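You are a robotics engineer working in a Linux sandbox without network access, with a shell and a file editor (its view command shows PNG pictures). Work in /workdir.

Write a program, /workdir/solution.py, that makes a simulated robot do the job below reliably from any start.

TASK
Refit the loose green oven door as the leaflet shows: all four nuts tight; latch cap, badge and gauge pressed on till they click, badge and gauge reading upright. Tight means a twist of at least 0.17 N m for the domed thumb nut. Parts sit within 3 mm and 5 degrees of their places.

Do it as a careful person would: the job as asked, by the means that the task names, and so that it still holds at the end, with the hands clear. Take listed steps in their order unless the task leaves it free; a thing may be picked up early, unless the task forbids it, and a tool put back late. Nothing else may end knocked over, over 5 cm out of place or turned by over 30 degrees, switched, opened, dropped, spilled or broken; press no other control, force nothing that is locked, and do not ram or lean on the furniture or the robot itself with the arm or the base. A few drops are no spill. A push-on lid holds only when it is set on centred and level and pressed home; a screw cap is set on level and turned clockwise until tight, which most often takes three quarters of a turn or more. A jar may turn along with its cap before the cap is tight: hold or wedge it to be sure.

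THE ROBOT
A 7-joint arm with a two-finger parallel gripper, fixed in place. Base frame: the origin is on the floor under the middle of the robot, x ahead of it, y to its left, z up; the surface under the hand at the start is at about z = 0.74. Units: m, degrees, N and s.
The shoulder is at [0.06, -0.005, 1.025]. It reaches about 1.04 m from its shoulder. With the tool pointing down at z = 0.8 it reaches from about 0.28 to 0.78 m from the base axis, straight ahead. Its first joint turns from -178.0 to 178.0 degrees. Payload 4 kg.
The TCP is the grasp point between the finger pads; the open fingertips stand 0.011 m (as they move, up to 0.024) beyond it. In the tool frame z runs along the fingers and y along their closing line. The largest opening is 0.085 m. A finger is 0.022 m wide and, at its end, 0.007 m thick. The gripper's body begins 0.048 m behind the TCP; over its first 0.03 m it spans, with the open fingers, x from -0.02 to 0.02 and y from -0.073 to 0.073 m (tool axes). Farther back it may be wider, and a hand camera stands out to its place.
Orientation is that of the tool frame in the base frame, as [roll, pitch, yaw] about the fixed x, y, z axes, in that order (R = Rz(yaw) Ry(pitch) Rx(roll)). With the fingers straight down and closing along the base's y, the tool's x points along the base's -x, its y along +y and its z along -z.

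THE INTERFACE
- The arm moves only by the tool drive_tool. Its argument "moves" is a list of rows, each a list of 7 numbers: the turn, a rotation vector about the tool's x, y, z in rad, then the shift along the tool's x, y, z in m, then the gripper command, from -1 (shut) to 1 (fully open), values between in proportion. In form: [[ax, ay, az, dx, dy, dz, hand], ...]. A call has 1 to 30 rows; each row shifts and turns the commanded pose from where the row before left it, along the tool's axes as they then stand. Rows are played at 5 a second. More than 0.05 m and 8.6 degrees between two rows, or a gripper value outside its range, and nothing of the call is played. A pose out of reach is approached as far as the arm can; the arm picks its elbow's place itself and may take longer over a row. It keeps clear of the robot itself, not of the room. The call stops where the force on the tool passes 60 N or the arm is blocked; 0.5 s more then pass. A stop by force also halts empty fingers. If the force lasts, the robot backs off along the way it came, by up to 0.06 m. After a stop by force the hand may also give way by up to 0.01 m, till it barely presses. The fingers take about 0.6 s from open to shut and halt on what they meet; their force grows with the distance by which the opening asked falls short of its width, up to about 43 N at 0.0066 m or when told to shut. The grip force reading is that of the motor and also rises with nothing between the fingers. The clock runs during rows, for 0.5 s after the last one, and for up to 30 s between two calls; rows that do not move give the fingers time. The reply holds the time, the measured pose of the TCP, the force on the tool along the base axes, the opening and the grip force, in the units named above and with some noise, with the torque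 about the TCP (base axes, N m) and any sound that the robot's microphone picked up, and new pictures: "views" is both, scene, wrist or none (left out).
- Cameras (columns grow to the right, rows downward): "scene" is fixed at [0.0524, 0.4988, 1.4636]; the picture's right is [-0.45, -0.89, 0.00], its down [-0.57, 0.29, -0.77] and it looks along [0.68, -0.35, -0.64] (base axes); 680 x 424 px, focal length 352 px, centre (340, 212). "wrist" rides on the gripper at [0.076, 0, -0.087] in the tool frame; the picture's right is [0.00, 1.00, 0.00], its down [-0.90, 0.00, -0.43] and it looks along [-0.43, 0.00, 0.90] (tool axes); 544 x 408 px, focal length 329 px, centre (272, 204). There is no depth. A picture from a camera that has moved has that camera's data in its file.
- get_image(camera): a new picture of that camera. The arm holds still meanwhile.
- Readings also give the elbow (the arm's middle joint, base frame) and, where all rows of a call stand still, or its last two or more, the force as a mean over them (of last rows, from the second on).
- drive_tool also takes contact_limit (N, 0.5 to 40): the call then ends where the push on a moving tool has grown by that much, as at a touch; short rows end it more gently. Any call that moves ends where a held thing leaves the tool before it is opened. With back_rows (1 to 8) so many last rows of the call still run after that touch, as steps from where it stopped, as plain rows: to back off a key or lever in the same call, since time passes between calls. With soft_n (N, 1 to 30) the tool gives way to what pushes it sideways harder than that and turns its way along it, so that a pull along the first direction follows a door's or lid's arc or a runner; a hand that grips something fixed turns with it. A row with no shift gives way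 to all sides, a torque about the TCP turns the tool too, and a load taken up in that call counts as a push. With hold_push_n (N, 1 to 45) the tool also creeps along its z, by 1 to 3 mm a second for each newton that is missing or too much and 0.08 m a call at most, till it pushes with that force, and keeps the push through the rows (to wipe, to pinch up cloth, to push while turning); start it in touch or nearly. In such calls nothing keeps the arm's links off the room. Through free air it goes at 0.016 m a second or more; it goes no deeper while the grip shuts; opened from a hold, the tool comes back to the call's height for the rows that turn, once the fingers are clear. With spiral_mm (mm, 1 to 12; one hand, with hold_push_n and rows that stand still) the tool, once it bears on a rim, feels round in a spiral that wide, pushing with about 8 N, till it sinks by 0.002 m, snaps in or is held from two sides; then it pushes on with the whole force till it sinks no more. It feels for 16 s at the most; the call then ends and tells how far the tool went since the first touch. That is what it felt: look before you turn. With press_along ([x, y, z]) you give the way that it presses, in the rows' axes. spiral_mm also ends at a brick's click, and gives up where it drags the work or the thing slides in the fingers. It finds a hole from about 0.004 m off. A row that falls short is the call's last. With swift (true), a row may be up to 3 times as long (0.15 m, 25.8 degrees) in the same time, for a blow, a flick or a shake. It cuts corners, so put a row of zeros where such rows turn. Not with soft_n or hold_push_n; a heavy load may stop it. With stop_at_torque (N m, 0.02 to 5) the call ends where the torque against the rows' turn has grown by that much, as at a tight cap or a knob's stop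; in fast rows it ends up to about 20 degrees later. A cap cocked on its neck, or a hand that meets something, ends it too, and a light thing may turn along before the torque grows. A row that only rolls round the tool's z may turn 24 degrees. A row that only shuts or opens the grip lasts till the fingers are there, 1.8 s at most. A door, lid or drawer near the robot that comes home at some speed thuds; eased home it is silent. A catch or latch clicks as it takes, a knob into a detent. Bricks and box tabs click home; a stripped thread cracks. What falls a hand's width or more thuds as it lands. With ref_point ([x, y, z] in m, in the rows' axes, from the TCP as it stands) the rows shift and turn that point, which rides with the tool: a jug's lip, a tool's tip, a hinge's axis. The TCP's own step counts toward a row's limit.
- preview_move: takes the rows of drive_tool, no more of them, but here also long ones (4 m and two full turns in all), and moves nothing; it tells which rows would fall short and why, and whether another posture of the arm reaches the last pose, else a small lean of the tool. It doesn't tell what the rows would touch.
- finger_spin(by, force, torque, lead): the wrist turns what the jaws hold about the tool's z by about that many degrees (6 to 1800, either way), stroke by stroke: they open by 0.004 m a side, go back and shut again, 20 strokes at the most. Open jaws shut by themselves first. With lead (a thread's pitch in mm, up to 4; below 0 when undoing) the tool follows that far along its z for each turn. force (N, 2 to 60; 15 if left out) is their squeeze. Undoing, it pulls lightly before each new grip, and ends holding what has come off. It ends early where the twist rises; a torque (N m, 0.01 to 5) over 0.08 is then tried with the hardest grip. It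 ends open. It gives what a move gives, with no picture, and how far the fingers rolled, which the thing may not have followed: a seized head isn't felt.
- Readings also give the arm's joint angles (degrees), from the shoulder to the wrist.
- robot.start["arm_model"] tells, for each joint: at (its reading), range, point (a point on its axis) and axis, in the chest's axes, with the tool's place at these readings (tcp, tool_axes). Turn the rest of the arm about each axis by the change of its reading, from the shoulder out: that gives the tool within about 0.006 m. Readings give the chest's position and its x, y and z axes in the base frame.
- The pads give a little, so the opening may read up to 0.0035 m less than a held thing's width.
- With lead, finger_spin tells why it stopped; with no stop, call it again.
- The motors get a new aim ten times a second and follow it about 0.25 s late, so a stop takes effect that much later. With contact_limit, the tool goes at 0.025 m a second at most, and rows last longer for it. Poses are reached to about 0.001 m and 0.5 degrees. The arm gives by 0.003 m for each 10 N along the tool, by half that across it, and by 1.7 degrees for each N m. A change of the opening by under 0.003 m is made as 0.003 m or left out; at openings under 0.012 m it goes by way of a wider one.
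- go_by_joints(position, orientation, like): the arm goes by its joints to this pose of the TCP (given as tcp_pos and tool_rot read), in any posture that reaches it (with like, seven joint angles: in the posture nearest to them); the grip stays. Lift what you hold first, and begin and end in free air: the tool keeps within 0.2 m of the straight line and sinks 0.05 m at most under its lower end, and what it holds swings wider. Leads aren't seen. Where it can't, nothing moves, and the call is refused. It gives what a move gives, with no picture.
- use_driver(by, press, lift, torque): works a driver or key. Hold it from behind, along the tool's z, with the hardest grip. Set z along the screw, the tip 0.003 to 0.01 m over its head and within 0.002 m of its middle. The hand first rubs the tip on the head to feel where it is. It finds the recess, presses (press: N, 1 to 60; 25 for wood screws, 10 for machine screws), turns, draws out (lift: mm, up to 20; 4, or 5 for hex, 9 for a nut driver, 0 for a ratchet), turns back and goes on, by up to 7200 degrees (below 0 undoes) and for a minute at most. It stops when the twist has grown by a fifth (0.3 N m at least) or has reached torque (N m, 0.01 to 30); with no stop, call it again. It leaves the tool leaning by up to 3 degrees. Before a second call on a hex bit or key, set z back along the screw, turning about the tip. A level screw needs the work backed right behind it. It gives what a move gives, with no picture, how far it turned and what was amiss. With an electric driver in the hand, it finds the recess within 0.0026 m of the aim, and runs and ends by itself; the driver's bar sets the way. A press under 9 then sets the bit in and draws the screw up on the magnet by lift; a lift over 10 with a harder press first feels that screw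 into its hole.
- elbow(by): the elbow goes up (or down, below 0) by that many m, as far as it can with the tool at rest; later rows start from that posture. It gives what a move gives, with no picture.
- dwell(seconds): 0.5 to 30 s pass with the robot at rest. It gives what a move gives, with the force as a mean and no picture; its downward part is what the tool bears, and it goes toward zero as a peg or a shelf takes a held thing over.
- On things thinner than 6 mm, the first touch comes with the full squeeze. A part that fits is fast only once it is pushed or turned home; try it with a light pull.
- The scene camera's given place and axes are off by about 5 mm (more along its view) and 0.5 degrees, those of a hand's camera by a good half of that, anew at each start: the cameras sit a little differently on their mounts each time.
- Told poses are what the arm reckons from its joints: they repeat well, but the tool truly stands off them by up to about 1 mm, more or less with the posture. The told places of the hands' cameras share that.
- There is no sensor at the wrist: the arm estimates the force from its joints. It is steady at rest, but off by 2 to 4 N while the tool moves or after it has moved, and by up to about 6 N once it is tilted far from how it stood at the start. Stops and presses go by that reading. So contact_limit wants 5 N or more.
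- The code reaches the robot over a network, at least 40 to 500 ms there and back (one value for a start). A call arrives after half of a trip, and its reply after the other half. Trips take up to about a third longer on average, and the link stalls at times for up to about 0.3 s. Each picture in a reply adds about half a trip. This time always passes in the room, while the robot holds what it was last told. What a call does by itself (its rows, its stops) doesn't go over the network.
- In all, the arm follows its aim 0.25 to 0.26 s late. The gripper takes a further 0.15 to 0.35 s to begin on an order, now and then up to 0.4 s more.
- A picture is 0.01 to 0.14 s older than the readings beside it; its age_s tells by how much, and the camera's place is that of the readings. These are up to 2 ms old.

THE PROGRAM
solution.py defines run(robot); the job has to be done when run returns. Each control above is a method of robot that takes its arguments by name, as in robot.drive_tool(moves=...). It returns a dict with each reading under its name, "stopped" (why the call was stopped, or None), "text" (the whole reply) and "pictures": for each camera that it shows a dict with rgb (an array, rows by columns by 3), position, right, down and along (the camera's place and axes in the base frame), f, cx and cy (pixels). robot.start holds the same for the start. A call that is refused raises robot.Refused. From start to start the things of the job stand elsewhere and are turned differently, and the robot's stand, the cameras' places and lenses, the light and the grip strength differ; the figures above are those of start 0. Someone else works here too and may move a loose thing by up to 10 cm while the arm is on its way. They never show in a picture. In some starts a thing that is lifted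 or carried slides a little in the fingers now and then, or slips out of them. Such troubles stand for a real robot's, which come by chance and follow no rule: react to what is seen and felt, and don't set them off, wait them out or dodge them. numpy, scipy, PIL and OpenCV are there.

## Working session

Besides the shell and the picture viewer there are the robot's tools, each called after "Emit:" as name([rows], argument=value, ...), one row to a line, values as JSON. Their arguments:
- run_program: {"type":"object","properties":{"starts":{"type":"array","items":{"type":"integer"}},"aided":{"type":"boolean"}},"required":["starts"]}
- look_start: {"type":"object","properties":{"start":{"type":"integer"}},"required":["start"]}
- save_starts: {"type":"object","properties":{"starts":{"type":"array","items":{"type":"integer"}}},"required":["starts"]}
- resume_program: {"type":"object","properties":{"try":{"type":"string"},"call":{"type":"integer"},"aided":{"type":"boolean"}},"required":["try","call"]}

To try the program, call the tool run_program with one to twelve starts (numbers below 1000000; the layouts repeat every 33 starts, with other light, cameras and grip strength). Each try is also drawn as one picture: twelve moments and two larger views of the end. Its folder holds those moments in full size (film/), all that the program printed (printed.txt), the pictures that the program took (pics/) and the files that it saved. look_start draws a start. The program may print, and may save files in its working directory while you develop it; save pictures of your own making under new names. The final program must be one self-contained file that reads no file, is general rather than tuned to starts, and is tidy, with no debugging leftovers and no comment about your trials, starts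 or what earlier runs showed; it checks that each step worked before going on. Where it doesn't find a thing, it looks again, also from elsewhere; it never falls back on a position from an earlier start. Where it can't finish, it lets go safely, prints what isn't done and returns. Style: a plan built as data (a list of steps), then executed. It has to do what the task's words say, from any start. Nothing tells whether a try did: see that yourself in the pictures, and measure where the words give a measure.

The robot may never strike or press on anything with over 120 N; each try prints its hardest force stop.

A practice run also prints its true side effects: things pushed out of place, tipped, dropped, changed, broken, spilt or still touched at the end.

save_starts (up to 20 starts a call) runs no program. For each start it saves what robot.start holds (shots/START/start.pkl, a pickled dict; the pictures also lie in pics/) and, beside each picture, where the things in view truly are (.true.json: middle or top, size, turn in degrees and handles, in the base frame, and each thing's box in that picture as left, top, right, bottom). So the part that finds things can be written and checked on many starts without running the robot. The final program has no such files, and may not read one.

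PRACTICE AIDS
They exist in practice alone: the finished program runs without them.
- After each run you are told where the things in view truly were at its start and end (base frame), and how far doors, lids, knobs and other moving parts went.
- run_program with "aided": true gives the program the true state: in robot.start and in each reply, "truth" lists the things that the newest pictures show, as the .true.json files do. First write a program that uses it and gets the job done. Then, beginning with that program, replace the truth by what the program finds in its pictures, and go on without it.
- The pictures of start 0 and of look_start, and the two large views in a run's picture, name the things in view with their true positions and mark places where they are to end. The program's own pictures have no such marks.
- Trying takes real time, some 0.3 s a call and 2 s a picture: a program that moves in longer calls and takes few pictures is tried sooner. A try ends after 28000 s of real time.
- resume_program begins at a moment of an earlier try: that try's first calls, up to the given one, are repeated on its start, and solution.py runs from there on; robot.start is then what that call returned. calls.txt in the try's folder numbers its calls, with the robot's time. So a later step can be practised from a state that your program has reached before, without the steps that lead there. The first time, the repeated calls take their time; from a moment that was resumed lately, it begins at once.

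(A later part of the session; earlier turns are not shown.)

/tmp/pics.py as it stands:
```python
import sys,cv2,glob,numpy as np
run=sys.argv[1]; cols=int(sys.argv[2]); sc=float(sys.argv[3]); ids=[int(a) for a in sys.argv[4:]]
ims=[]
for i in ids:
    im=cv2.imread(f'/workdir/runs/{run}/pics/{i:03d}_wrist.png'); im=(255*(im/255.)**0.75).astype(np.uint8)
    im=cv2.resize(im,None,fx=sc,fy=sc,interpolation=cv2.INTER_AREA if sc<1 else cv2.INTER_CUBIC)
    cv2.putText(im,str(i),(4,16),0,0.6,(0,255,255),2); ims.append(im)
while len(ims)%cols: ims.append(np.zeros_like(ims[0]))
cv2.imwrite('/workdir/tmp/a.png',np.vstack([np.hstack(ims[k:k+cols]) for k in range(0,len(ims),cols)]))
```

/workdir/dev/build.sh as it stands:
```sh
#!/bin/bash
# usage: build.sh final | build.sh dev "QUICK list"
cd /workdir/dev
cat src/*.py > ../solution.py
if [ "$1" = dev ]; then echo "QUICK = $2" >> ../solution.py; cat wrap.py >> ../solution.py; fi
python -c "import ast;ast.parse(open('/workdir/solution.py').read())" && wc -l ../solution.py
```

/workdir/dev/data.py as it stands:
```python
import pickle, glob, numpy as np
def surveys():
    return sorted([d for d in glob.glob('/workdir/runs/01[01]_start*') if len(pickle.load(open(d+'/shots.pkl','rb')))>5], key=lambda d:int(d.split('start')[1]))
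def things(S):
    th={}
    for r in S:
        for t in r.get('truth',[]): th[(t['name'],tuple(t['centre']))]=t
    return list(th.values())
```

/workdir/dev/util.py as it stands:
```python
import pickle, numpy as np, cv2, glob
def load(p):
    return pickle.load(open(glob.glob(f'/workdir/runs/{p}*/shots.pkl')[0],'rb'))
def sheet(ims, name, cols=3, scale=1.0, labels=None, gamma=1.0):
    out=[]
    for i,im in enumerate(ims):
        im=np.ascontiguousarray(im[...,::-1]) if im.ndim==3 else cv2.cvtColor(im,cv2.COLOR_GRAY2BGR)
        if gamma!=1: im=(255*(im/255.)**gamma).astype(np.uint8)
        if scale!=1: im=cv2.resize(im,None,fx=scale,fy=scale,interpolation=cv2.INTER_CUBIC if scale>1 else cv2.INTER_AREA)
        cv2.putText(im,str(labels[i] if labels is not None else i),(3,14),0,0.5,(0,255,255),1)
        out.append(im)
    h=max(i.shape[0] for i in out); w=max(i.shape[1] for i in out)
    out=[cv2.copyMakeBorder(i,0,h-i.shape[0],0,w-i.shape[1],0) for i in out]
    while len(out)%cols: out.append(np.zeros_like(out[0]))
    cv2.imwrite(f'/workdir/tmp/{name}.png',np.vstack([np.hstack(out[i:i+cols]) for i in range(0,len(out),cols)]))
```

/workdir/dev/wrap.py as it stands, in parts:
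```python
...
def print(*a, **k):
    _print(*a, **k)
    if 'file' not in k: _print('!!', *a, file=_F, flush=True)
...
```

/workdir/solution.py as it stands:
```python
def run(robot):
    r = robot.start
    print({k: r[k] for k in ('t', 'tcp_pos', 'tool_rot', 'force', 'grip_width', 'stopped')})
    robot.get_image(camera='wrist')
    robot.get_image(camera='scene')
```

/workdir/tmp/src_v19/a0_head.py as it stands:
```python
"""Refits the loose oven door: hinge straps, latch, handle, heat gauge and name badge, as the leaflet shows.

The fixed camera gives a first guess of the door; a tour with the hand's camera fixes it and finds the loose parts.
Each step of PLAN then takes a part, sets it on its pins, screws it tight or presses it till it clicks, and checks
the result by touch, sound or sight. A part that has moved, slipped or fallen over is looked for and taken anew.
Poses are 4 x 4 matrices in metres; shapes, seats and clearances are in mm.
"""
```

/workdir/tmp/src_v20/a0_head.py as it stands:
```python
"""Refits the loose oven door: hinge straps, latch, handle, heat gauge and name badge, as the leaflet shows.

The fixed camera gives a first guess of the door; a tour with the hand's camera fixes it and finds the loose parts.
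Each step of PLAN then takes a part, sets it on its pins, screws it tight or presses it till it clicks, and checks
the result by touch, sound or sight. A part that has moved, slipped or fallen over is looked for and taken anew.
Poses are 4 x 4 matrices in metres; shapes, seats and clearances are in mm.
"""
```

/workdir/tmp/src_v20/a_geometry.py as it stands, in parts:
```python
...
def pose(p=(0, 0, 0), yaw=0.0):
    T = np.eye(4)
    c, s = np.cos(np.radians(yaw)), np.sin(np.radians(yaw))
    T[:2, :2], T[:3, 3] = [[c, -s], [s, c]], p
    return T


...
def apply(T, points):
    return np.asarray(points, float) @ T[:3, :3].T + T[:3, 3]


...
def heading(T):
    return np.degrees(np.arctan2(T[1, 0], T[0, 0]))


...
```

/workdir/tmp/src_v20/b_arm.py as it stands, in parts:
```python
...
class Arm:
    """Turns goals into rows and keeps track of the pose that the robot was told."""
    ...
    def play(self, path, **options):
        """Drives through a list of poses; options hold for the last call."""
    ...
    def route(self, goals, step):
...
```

Emit:
resume_program(try="030_start1003", call=27, aided=true)

```text
start 1003: the program ran to its end; ended at 84 s after 2 calls; force stops 0; side effects: none; picture: runs/033_start1003/film.png
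truly, at the start (base frame, m): hinge strap middle [0.697, 0.274, 0.751], turned 37.0 degrees; hinge strap middle [0.79, 0.249, 0.751], turned 44.0 degrees; handle pillar middle [0.274, 0.73, 0.753], turned -158.0 degrees; handle pillar middle [0.136, 0.644, 0.753], turned 19.0 degrees; handle bar middle [0.279, 0.603, 0.745], turned 43.0 degrees; latch bush middle [0.173, 0.485, 0.744], turned 70.0 degrees; latch bar middle [0.2, 0.668, 0.757], turned -48.0 degrees; domed thumb nut middle [0.608, -0.004, 0.749], turned -175.0 degrees; domed thumb nut middle [0.511, 0.058, 0.749], turned -125.0 degrees; domed thumb nut middle [0.382, 0.181, 0.749], turned -4.0 degrees; domed thumb nut middle [0.639, 0.057, 0.749], turned 12.0 degrees; latch cap middle [0.169, 0.549, 0.747], turned -54.0 degrees; name badge middle [0.343, 0.767, 0.745], turned 169.0 degrees; heat gauge middle [0.05, 0.535, 0.749], turned -22.0 degrees; model hotplate lid middle [0.665, 0.014, 0.746], turned -43.0 degrees; loose oven door middle [0.428, 0.385, 0.78], turned -45.0 degrees
truly, at the end (base frame, m): hinge strap middle [0.697, 0.274, 0.751], turned 38.0 degrees; hinge strap middle [0.494, 0.31, 0.781], turned -36.0 degrees; handle pillar middle [0.274, 0.73, 0.753], turned -158.0 degrees; handle pillar middle [0.136, 0.644, 0.753], turned 19.0 degrees; handle bar middle [0.279, 0.603, 0.745], turned 43.0 degrees; latch bush middle [0.173, 0.485, 0.744], turned 70.0 degrees; latch bar middle [0.2, 0.668, 0.757], turned -48.0 degrees; domed thumb nut middle [0.608, -0.004, 0.749], turned -175.0 degrees; domed thumb nut middle [0.511, 0.058, 0.749], turned -125.0 degrees; domed thumb nut middle [0.382, 0.181, 0.749], turned -4.0 degrees; domed thumb nut middle [0.639, 0.057, 0.749],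 turned 12.0 degrees; latch cap middle [0.169, 0.549, 0.747], turned -54.0 degrees; name badge middle [0.343, 0.767, 0.745], turned 169.0 degrees; heat gauge middle [0.05, 0.535, 0.749], turned -22.0 degrees; loose oven door middle [0.427, 0.385, 0.78], turned -45.0 degrees; leaflet middle [0.61, 0.578, 0.873], turned -46.0 degrees
{'t': 82.6, 'tcp_pos': [0.4687, 0.3274, 0.8014], 'tool_rot': [180.0, -45.0, 144.3], 'force': [1.9, 1.9, 1.0], 'grip_width': 0.0356, 'stopped': None}
```

```bash
cd /workdir/runs; ls 03[123]_start1003/pics; python - <<'E'
import cv2,glob,numpy as np
rows=[]
for r in ('031','032','033'):
    w=sorted(glob.glob(f'{r}_start1003/pics/*wrist.png'))[-1]; s=sorted(glob.glob(f'{r}_start1003/pics/*scene.png'))[-1]
    a=cv2.imread(w); b=cv2.imread(s)[120:256,220:400]; b=cv2.resize(b,(544,408),interpolation=cv2.INTER_CUBIC)
    rows.append(np.vstack([a,b]))
cv2.imwrite('../tmp/a.png',(255*(np.hstack(rows)/255.)**.75).astype(np.uint8))
E
```

```text
031_start1003/pics:
037_wrist.json
037_wrist.png
038_scene.json
038_scene.png

032_start1003/pics:
039_wrist.json
039_wrist.png
040_scene.json
040_scene.png

033_start1003/pics:
040_wrist.json
040_wrist.png
041_scene.json
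041_scene.png
```

View /workdir/tmp/a.png

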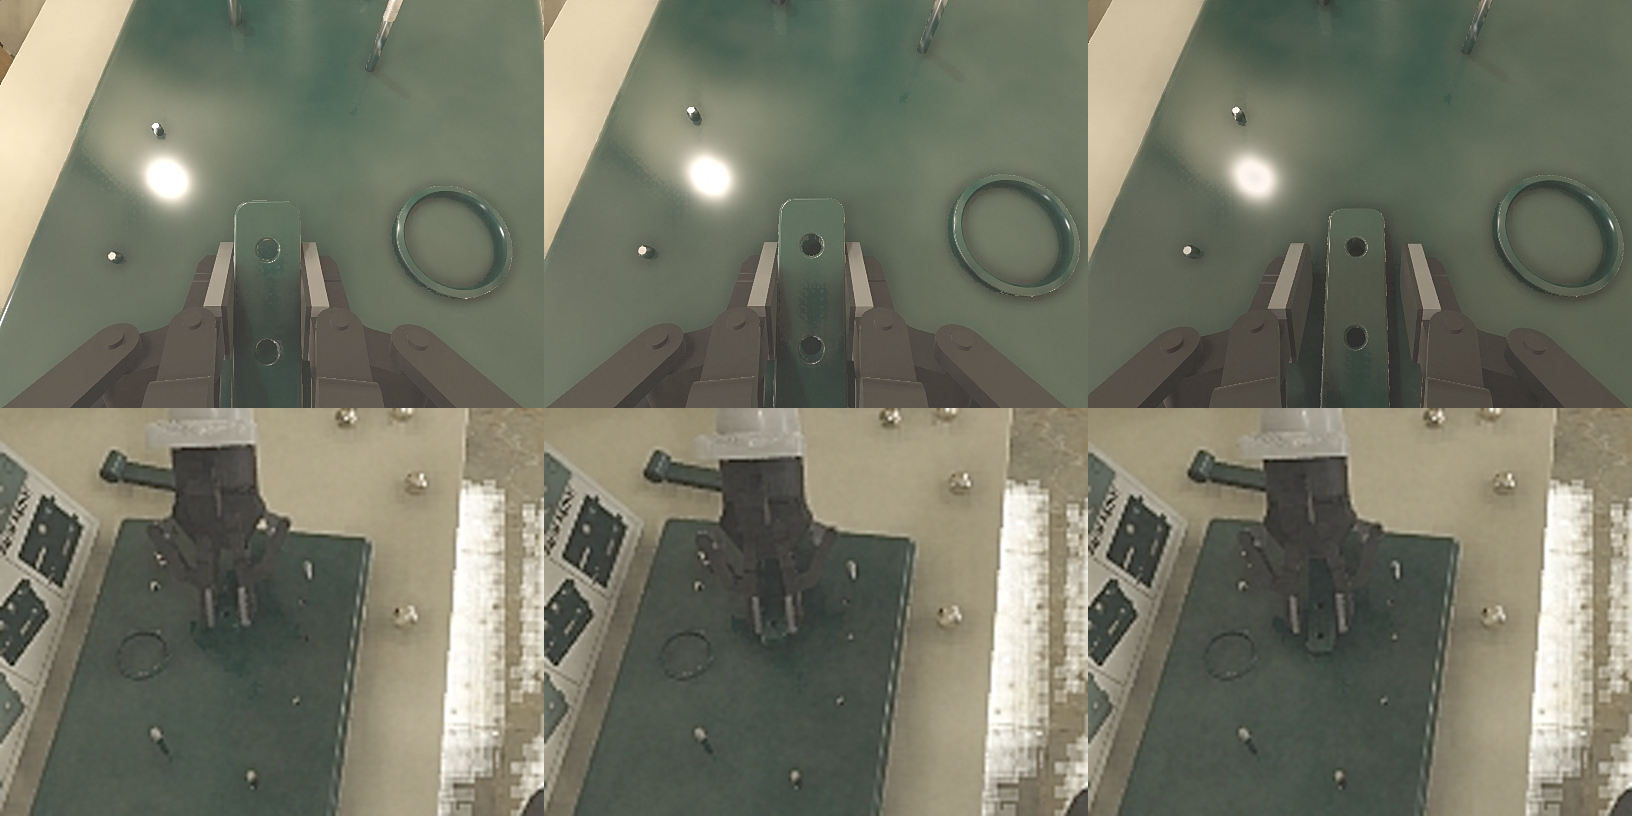

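```bash
cd /workdir; cat dev/src/a0_head.py dev/src/a_geometry.py dev/src/b_arm.py > solution.py; cat >> solution.py <<'E'
def run(robot):
    arm = Arm(robot); arm.opening = 0
    print(robot.start['tcp_pos'], robot.start['tool_rot'], robot.start['grip_width'], robot.start['grip_force'])
    robot.get_image(camera='wrist')
    for up in (0.01, 0.02, 0.03, 0.04):
        r = arm.play(arm.route([pose((-0.005, -0.002, up)) @ arm.aim], 0.047) + [pose((-0.005, -0.002, up)) @ arm.aim] * 3, views='wrist')
        print(r['tcp_pos'], r['force'], r['ft_torque'], r['grip_width'], r['stopped'])
E
```

```text
(no output)
```

Emit:
resume_program(try="030_start1003", call=23, aided=true)

```text
start 1003: the program ran to its end; ended at 81 s after 5 calls; force stops 0; side effects: od strap1 is still touched; picture: runs/034_start1003/film.png
truly, at the start (base frame, m): hinge strap middle [0.697, 0.274, 0.751], turned 37.0 degrees; hinge strap middle [0.79, 0.249, 0.751], turned 44.0 degrees; handle pillar middle [0.274, 0.73, 0.753], turned -158.0 degrees; handle pillar middle [0.136, 0.644, 0.753], turned 19.0 degrees; handle bar middle [0.279, 0.603, 0.745], turned 43.0 degrees; latch bush middle [0.173, 0.485, 0.744], turned 70.0 degrees; latch bar middle [0.2, 0.668, 0.757], turned -48.0 degrees; domed thumb nut middle [0.608, -0.004, 0.749], turned -175.0 degrees; domed thumb nut middle [0.511, 0.058, 0.749], turned -125.0 degrees; domed thumb nut middle [0.382, 0.181, 0.749], turned -4.0 degrees; domed thumb nut middle [0.639, 0.057, 0.749], turned 12.0 degrees; latch cap middle [0.169, 0.549, 0.747], turned -54.0 degrees; name badge middle [0.343, 0.767, 0.745], turned 169.0 degrees; heat gauge middle [0.05, 0.535, 0.749], turned -22.0 degrees; model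 hotplate lid middle [0.665, 0.014, 0.746], turned -43.0 degrees; loose oven door middle [0.428, 0.385, 0.78], turned -45.0 degrees
truly, at the end (base frame, m): hinge strap middle [0.697, 0.274, 0.751], turned 37.0 degrees; hinge strap middle [0.77, 0.23, 0.829], turned 24.0 degrees; handle pillar middle [0.274, 0.73, 0.753], turned -158.0 degrees; handle pillar middle [0.136, 0.644, 0.753], turned 19.0 degrees; handle bar middle [0.279, 0.603, 0.745], turned 43.0 degrees; latch bush middle [0.173, 0.485, 0.744], turned 70.0 degrees; latch bar middle [0.2, 0.668, 0.757], turned -48.0 degrees; domed thumb nut middle [0.608, -0.004, 0.749], turned -175.0 degrees; domed thumb nut middle [0.511, 0.058, 0.749], turned -125.0 degrees; domed thumb nut middle [0.382, 0.181, 0.749], turned -4.0 degrees; domed thumb nut middle [0.639, 0.057, 0.749], turned 12.0 degrees; latch cap middle [0.169, 0.549, 0.747], turned -54.0 degrees; name badge middle [0.343, 0.767, 0.745], turned 169.0 degrees; heat gauge middle [0.05, 0.535, 0.749], turned -22.0 degrees; model hotplate lid middle [0.714, 0.064, 0.746], turned -42.0 degrees; model wallpaper wall middle [0.906, 0.106, 0.843], turned -45.0 degrees
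[0.7591, 0.2229, 0.7687] [179.9, -45.3, 24.5] 0.0228 46.4
[0.7532, 0.2204, 0.7765] [0.7, -0.5, -3.4] [0.04, 0.31, 0.09] 0.0228 None
[0.7484, 0.2188, 0.7976] [-1.2, -1.1, -2.4] [0.25, -0.08, 0.03] 0.0228 None
[0.7436, 0.217, 0.8271] [0.7, 0.1, -4.9] [-0.01, 0.0, 0.11] 0.0228 None
[0.7385, 0.2146, 0.8674] [0.3, -0.6, -4.4] [0.05, -0.14, -0.08] 0.0228 None
```

```bash
cd /workdir/runs; python /tmp/pics.py 034_start1003 5 0.55 $(ls 034_start1003/pics | grep wrist.png | cut -c1-3 | sed 's/^0*//')
```

```text
(no output)
```

View /workdir/tmp/a.png

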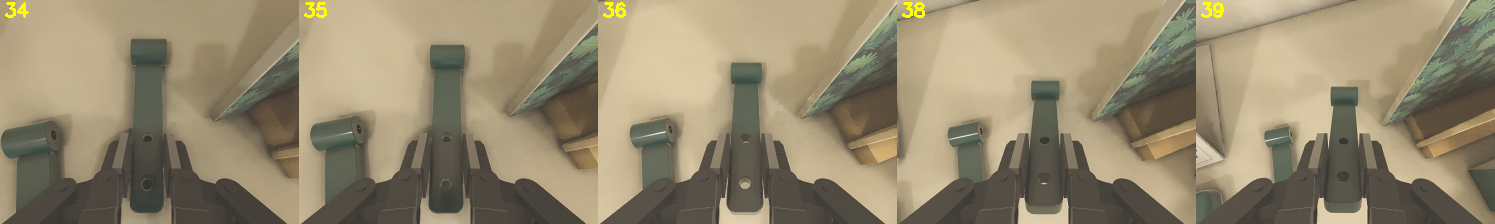

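```bash
cd /workdir/dev; ./build.sh final >/dev/null; cat lib.py | sed -n 1,30p; cat > /tmp/lean.py <<'E'
import sys,glob,pickle,os,collections
sys.path.insert(0,'/workdir/dev')
from lib import *
rows=[]
for d in sorted(glob.glob('/workdir/runs/0[12]*')):
    f=d+'/log.pkl'
    if not os.path.exists(f): continue
    try: L=pickle.load(open(f,'rb'))
    except Exception as e: continue
    prev=False
    for i,e in enumerate(L):
        w=e.get('where')
        if w==['put_down'] and e.get('in_hand') is not None and e['name']=='drive_tool' and e['kw'].get('contact_limit') and e.get('step') in (0,1,5,9,13):
            H=e['in_hand']; T=inv(H)   # tool in part frame
            lean=np.degrees(np.arccos(np.clip(-T[2,2],-1,1)))
            tip=apply(T,(0,0,0.022))/MM
            nxt=[(x['fits'][0],x) for x in L[i:i+12] if x.get('fits')]
            if nxt:
                (who,A,B,m),x=nxt[0]; best=max(x['fits'],key=lambda q:q[3]); off=inv(best[1])@best[2]
                res='%s m%.2f off %.1f %.1f'%(who,best[3],norm(off[:3,3])*1000,heading(off))
            else: res='-'
            rows.append((e['step'],round(tip[0]),round(lean),round(T[0,2],1),os.path.basename(d),res,e['reply']['stopped'] and 'stop'))
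for r in sorted(rows,key=lambda r:(min(r[0],1) if r[0]<2 else r[0],r[1])): 
    if r[0]<2: print(*r)
print(collections.Counter(r[0] for r in rows))
E
python /tmp/lean.py 2>&1 | tail -90
```

```text
import glob
for f in sorted(glob.glob('/workdir/dev/src/*.py')): exec(compile(open(f).read(),f,'exec'))
from util import sheet
from data import *
import time, sys
def tool_of(r): return screw(r['tcp_pos'], Rot.from_euler('xyz', r['tool_rot'], degrees=True).as_rotvec())
def view_of(r,mount=np.eye(4)): return View(r['pictures']['wrist'],mount,tool_of(r),r['grip_width'])
NAMES={'hinge strap':STRAP,'domed thumb nut':NUT,'latch bush':BUSH,'latch bar':LATCH,'latch cap':CAP,'handle pillar':PILLAR,'handle bar':HANDLE,'heat gauge':GAUGE,'name badge':BADGE,'model hotplate lid':LID}
def true_pose(t): return pose((*t['centre'][:2],t['foot_top_z'][0]),t['yaw'])
def overlay(v,items,box=None,scale=3,pad=15,gamma=0.85,mask=False):
    uv=np.vstack([v.edges(s,T)[1] for s,T in items]+[np.zeros((0,2))])
    if box is None:
        if not len(uv): return np.zeros((10,10,3),np.uint8)
        box=np.r_[uv.min(0)-pad,uv.max(0)+pad]
    x0,y0,x1,y1=np.clip(np.array(box).astype(int),0,[543,407,544,408])
    rgb=v.rgb.copy()
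    if mask: rgb[cv2.dilate(v.free,None)>v.free]=(0,255,255)
    im=cv2.resize((255*(rgb[y0:y1,x0:x1].clip(0,255)/255.)**gamma).astype(np.uint8),None,fx=scale,fy=scale,interpolation=cv2.INTER_CUBIC)
    for q in ((uv-[x0,y0]+.5)*scale-.5): cv2.circle(im,(int(q[0]*16),int(q[1]*16)),8,(255,0,255),-1,cv2.LINE_AA,4)
    return im
def load_log(d):
    L=pickle.load(open(glob.glob(f'/workdir/runs/{d}')[0]+'/log.pkl','rb')); return L
def log_view(e,mount=None):
    r=e['reply']; p=dict(r['pictures']['wrist']); p['rgb']=cv2.imdecode(p['rgb'],1)
    return View(p,e['mount'] if mount is None else mount,tool_of(r),r['grip_width'])
0 -24 45 0.7 016_start211 recognise m0.31 off 7.3 -0.9 None
0 -23 45 0.7 015_start178 recognise m0.39 off 3.1 -0.0 None
0 -23 46 0.7 025_start310 recognise m0.47 off 1.5 0.3 None
0 -22 30 -0.5 013_start117 recognise m0.50 off 1.1 0.6 None
0 -12 10 0.2 013_start111 recognise m0.44 off 0.7 -0.5 stop
0 -12 10 0.2 013_start112 recognise m0.39 off 1.3 -0.2 stop
0 -12 15 0.3 024_start223 recognise m0.45 off 0.4 -0.4 stop
0 -11 30 -0.5 024_start216 recognise m0.50 off 0.8 0.0 None
0 -11 30 -0.5 025_start315 recognise m0.39 off 3.2 -0.7 stop
0 -10 30 0.5 024_start214 recognise m0.35 off 0.8 0.3 None
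0 -10 30 0.5 029_start379 recognise m0.45 off 0.4 -0.2 None
0 -5 0 -0.0 015_start169 recognise m0.44 off 1.0 -0.2 None
0 -5 0 -0.0 015_start169 recognise m0.43 off 0.4 -0.0 None
0 -4 0 -0.0 014_start133 recognise m0.32 off 0.2 0.5 stop
0 -4 0 -0.0 015_start169 recognise m0.46 off 0.1 0.0 stop
0 -4 0 -0.0 015_start169 recognise m0.46 off 0.6 0.2 None
0 -4 0 -0.0 015_start169 - None
0 -4 0 -0.0 016_start201 recognise m0.51 off 0.1 -0.2 stop
0 -4 0 0.0 016_start202 recognise m0.51 off 0.8 0.1 None
0 -4 0 0.0 016_start203 - stop
0 -4 0 -0.0 016_start203 recognise m0.60 off 0.7 -0.1 stop
0 -4 0 0.0 016_start209 recognise m0.47 off 1.1 0.3 None
0 -4 0 -0.0 016_start211 recognise m0.54 off 1.1 0.2 stop
0 -4 0 0.0 016_start211 recognise m0.56 off 0.9 0.1 stop
0 -4 0 0.0 024_start212 - None
0 -4 0 0.0 024_start213 recognise m0.46 off 0.4 -0.1 None
0 -4 0 0.0 024_start217 recognise m0.42 off 0.2 0.1 stop
0 -4 0 -0.0 024_start218 recognise m0.44 off 0.7 -0.1 stop
0 -4 0 -0.0 024_start221 recognise m0.42 off 0.5 0.1 stop
0 -4 0 -0.0 024_start222 recognise m0.41 off 0.1 -0.3 None
0 -4 0 0.0 028_start351 recognise m0.58 off 0.1 0.1 None
0 -3 0 0.0 016_start203 recognise m0.58 off 0.4 -0.5 None
0 -1 10 0.2 015_start177 recognise m0.44 off 1.1 -0.3 stop
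0 -1 10 0.2 016_start210 recognise m0.50 off 1.1 -0.3 None
0 -1 10 0.2 025_start309 recognise m0.51 off 1.8 0.1 None
0 3 15 0.3 013_start131 recognise m0.46 off 1.2 0.1 None
0 12 15 0.3 025_start329 recognise m0.46 off 0.5 0.1 None
0 18 45 -0.7 015_start176 recognise m0.42 off 2.3 -0.3 None
0 18 35 -0.6 016_start202 recognise m0.39 off 1.0 -0.1 None
0 18 30 -0.5 016_start204 recognise m0.46 off 1.0 -0.2 stop
0 19 45 -0.7 015_start169 recognise m0.43 off 0.2 0.3 None
0 21 10 -0.2 024_start215 recognise m0.38 off 0.8 -0.2 None
0 29 20 0.3 015_start197 recognise m0.47 off 0.7 0.5 stop
1 -50 0 -0.0 013_start131 recognise m0.46 off 0.7 0.1 None
1 -30 0 -0.0 025_start315 recognise m0.37 off 0.8 -0.1 None
1 -30 0 -0.0 025_start316 recognise m0.42 off 0.4 -0.5 None
1 -28 10 0.2 013_start129 recognise m0.44 off 1.0 -0.3 stop
1 -28 10 0.2 015_start195 recognise m0.44 off 0.8 -0.7 stop
1 -27 10 0.2 025_start329 recognise m0.48 off 0.9 0.4 None
1 -27 10 0.2 029_start363 recognise m0.45 off 0.3 -0.2 None
1 -27 10 0.2 029_start384 recognise m0.40 off 1.0 0.0 None
1 -27 10 0.2 029_start393 recognise m0.43 off 1.7 -0.2 None
1 -26 15 0.3 013_start124 recognise m0.42 off 0.9 -0.2 None
1 -18 10 -0.2 012_start4 recognise m0.53 off 0.6 0.2 None
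1 -18 10 -0.2 013_start109 recognise m0.48 off 1.4 0.3 stop
1 -18 10 -0.2 025_start307 recognise m0.46 off 0.4 0.2 None
1 -11 20 0.3 013_start121 recognise m0.50 off 1.2 -0.1 stop
1 -11 30 -0.5 015_start183 recognise m0.38 off 2.2 0.3 stop
1 -11 25 0.4 025_start319 recognise m0.45 off 0.2 -0.2 None
1 -1 0 0.0 013_start112 recognise m0.37 off 0.6 -0.1 None
1 18 35 -0.6 025_start301 recognise m0.44 off 0.7 -0.3 None
1 19 45 -0.7 025_start308 recognise m0.49 off 0.9 -0.2 None
1 24 0 0.0 015_start176 recognise m0.42 off 1.0 -0.3 None
Counter({5: 284, 0: 43, 13: 30, 1: 20, 9: 15})
```

```bash
cd /workdir/dev; sed -i 's/if r\[0\]<2: print(\*r)/if r[0]>=2 and r[2]>=20 and r[2]<50 and r[4][:3] not in ("017","018","019","020","021","022","023"): print(*r)/' /tmp/lean.py; python /tmp/lean.py 2>&1 | awk '!s[$1" "$2" "$3" "$5]++' | tail -50; cat data.py | head -30; grep -h "finger_spin" ../runs/029_start3{63,71,79}/log.txt | cut -c1-200 | head -6;  grep -h -B1 "finger_spin" ../runs/029_start363/log.txt | cut -c1-60 | head
```

```text
5 4 40 -0.0 029_start371 recognise m0.50 off 1.1 -0.1 None
5 4 30 0.0 029_start378 recognise m0.39 off 0.5 -0.3 None
5 4 30 0.0 029_start379 recognise m0.50 off 0.3 0.3 None
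5 6 20 0.1 024_start215 recognise m0.53 off 0.4 0.2 None
5 6 20 0.1 028_start347 recognise m0.41 off 0.6 4.1 stop
9 -31 20 0.3 015_start174 recognise m0.67 off 0.8 -0.0 None
9 -31 20 0.3 025_start306 recognise m0.70 off 1.5 -0.1 None
9 -30 25 0.4 016_start210 recognise m0.73 off 0.8 0.1 None
9 -30 25 0.4 025_start309 recognise m0.73 off 1.1 -0.4 stop
9 -10 20 0.3 013_start108 recognise m0.70 off 0.9 -0.3 None
9 -10 20 0.3 013_start111 recognise m0.63 off 0.7 -0.4 stop
9 -5 40 -0.6 013_start124 recognise m0.73 off 1.3 -0.3 None
9 4 20 0.3 016_start200 recognise m0.67 off 0.5 0.2 None
9 5 20 0.3 016_start207 recognise m0.72 off 1.5 -0.2 None
13 -43 30 -0.5 028_start346 recognise m0.58 off 0.2 -0.0 None
13 -31 20 0.3 025_start306 recognise m0.35 off 0.4 -0.0 None
13 -30 40 0.6 028_start338 recognise m0.23 off 0.5 -0.0 stop
13 -29 35 0.6 028_start351 recognise m0.36 off 1.0 -0.3 None
13 -6 40 -0.6 013_start124 recognise m0.69 off 2.7 1.1 None
13 -5 40 -0.6 013_start112 recognise m0.68 off 0.5 -1.2 None
13 -5 20 -0.3 028_start336 recognise m0.62 off 0.7 0.1 stop
13 -5 25 -0.4 029_start379 recognise m0.71 off 0.6 -0.5 None
13 2 45 -0.7 012_start4 recognise m0.69 off 0.5 -6.0 stop
13 5 25 0.4 015_start176 recognise m0.69 off 0.6 0.3 None
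13 6 25 0.4 025_start308 recognise m0.72 off 0.7 0.3 None
13 6 25 0.4 029_start386 recognise m0.70 off 0.7 -0.4 None
13 6 30 0.5 029_start390 recognise m0.74 off 1.6 -0.2 stop
13 29 35 -0.6 028_start338 recognise m0.20 off 2.7 1.9 None
13 31 20 -0.3 028_start331 recognise m0.36 off 0.3 -0.3 None
13 34 30 0.5 015_start170 recognise m0.67 off 0.6 -1.3 None
13 34 30 0.5 025_start302 recognise m0.74 off 0.7 0.2 None
Counter({5: 284, 0: 43, 13: 30, 1: 20, 9: 15})
import pickle, glob, numpy as np
def surveys():
    return sorted([d for d in glob.glob('/workdir/runs/01[01]_start*') if len(pickle.load(open(d+'/shots.pkl','rb')))>5], key=lambda d:int(d.split('start')[1]))
def things(S):
    th={}
    for r in S:
        for t in r.get('truth',[]): th[(t['name'],tuple(t['centre']))]=t
    return list(th.values())
  #70 188s ['screw_down'] finger_spin{'by': 1800, 'force': 15, 'torque': 0.25, 'lead': 1.0} uvz [135.1, 74.4, 76.3] F [-1, 0, 1] w 36.0 J [0, 60, 26, 55, -24, 70, -107] twist (quick) {'fingers rolled'
  #85 237s ['screw_down'] finger_spin{'by': 1800, 'force': 15, 'torque': 0.25, 'lead': 1.0} uvz [135.0, -75.0, 77.6] F [1, 1, 2] w 36.0 J [7, 44, 34, 93, -30, 52, -95] twist (quick) {'fingers rolled':
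  #206 526s ['screw_down'] finger_spin{'by': 1800, 'force': 15, 'torque': 0.25, 'lead': 1.0} uvz [-171.9, 24.7, 102.0] F [0, -1, 0] w 36.0 J [29, 54, 26, 63, -23, 68, -106] twist (quick) {'fingers rol
  #233 598s ['screw_down'] finger_spin{'by': 1800, 'force': 15, 'torque': 0.25, 'lead': 1.0} uvz [-71.9, 24.6, 103.0] F [0, 1, -1] w 37.6 J [25, 52, 34, 70, -28, 66, -101] twist (quick) {'fingers roll
  #59 195s ['screw_down'] finger_spin{'by': 1800, 'force': 15, 'torque': 0.25, 'lead': 1.0} uvz [134.6, 74.4, 76.9] F [1, 2, 1] w 36.1 J [14, 44, 36, 96, -31, 51, -94] twist (quick) {'fingers rolled':
  #75 253s ['screw_down'] finger_spin{'by': 1800, 'force': 15, 'torque': 0.25, 'lead': 1.0} uvz [134.2, -74.9, 77.3] F [1, 2, 0] w 36.1 J [9, 28, 27, 124, -24, 33, -94] twist (quick) {'fingers rolled'
  #69 166s ['set_on'] 4{'hold_push_n': 10} uvz [134.8, 74.1,
  #70 188s ['screw_down'] finger_spin{'by': 1800, 'force': 1
--
  #84 216s ['set_on'] 4{'hold_push_n': 10} uvz [135.0, -75.9
  #85 237s ['screw_down'] finger_spin{'by': 1800, 'force': 1
--
  #205 505s ['set_on'] 4{'hold_push_n': 10} uvz [-172.2, 25.
  #206 526s ['screw_down'] finger_spin{'by': 1800, 'force': 
--
  #232 577s ['set_on'] 4{'hold_push_n': 10} uvz [-72.0, 25.4
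```

```bash
cd /workdir/runs; sed -n 212,262p 030_start1011/calls.txt | awk '{printf "%s:%s:%s ", $1,$2,substr($4,1,2)}'; echo; ls 030_start1011/pics | grep wrist.png | tail -62 | cut -c1-3 | tr '\n' ' '; cat 030_start1011/pics/003_wrist.json; grep -h -o "the twist[^{]*\|[a-z ]*{'fingers" 025*/log.txt | sort | uniq -c
```

```text
212:856.7:dr 213:857.8:dr 214:859.4:dr 215:860.9:dr 216:923.6:fi 217:979.9:dr 218:981.6:dr 219:986.0:dr 220:987.9:dr 221:1034.8:dr 222:1036.2:dr 223:1039.1:dr 224:1040.9:dr 225:1056.0:fi 226:1068.1:fi 227:1080.2:fi 228:1091.7:fi 229:1092.9:dr 230:1094.4:dr 231:1098.8:dr 232:1100.7:dr 233:1112.7:fi 234:1125.3:fi 235:1141.0:fi 236:1152.5:fi 237:1153.8:dr 238:1155.4:dr 239:1159.9:dr 240:1161.9:dr 241:1191.9:fi 242:1193.1:dr 243:1194.8:dr 244:1199.2:dr 245:1202.4:dr 246:1205.5:dr 247:1208.7:dr 248:1211.5:pr 249:1212.7:el 250:1217.0:dr 251:1218.9:dr 252:1221.3:dr 253:1223.1:dr 254:1223.5:pr 255:1224.8:dr 256:1226.0:dr 257:1227.7:dr 258:1230.1:dr 259:1232.9:dr 260:1235.6:dr 261:1245.2:dr 262:1248.5:dr 
220 225 230 231 232 249 288 289 290 291 303 304 305 306 307 308 309 317 318 319 320 322 323 324 326 327 328 329 331 332 333 334 335 336 337 349 350 351 352 353 354 355 357 358 359 360 362 364 366 367 370 371 382 383 385 387 396 409 410 411 412 421 {"position": [0.4292, 0.0787, 1.1569], "right": [0.0317, -0.9995, -0.0043], "down": [-0.9909, -0.032, 0.1307], "along": [-0.1307, 0.0001, -0.9914], "f": 329.1, "cx": 272.0, "cy": 204.0, "age_s": 0.086}     96   {'fingers
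     48  the twist at the wrist rose to the torque asked for {'fingers
```

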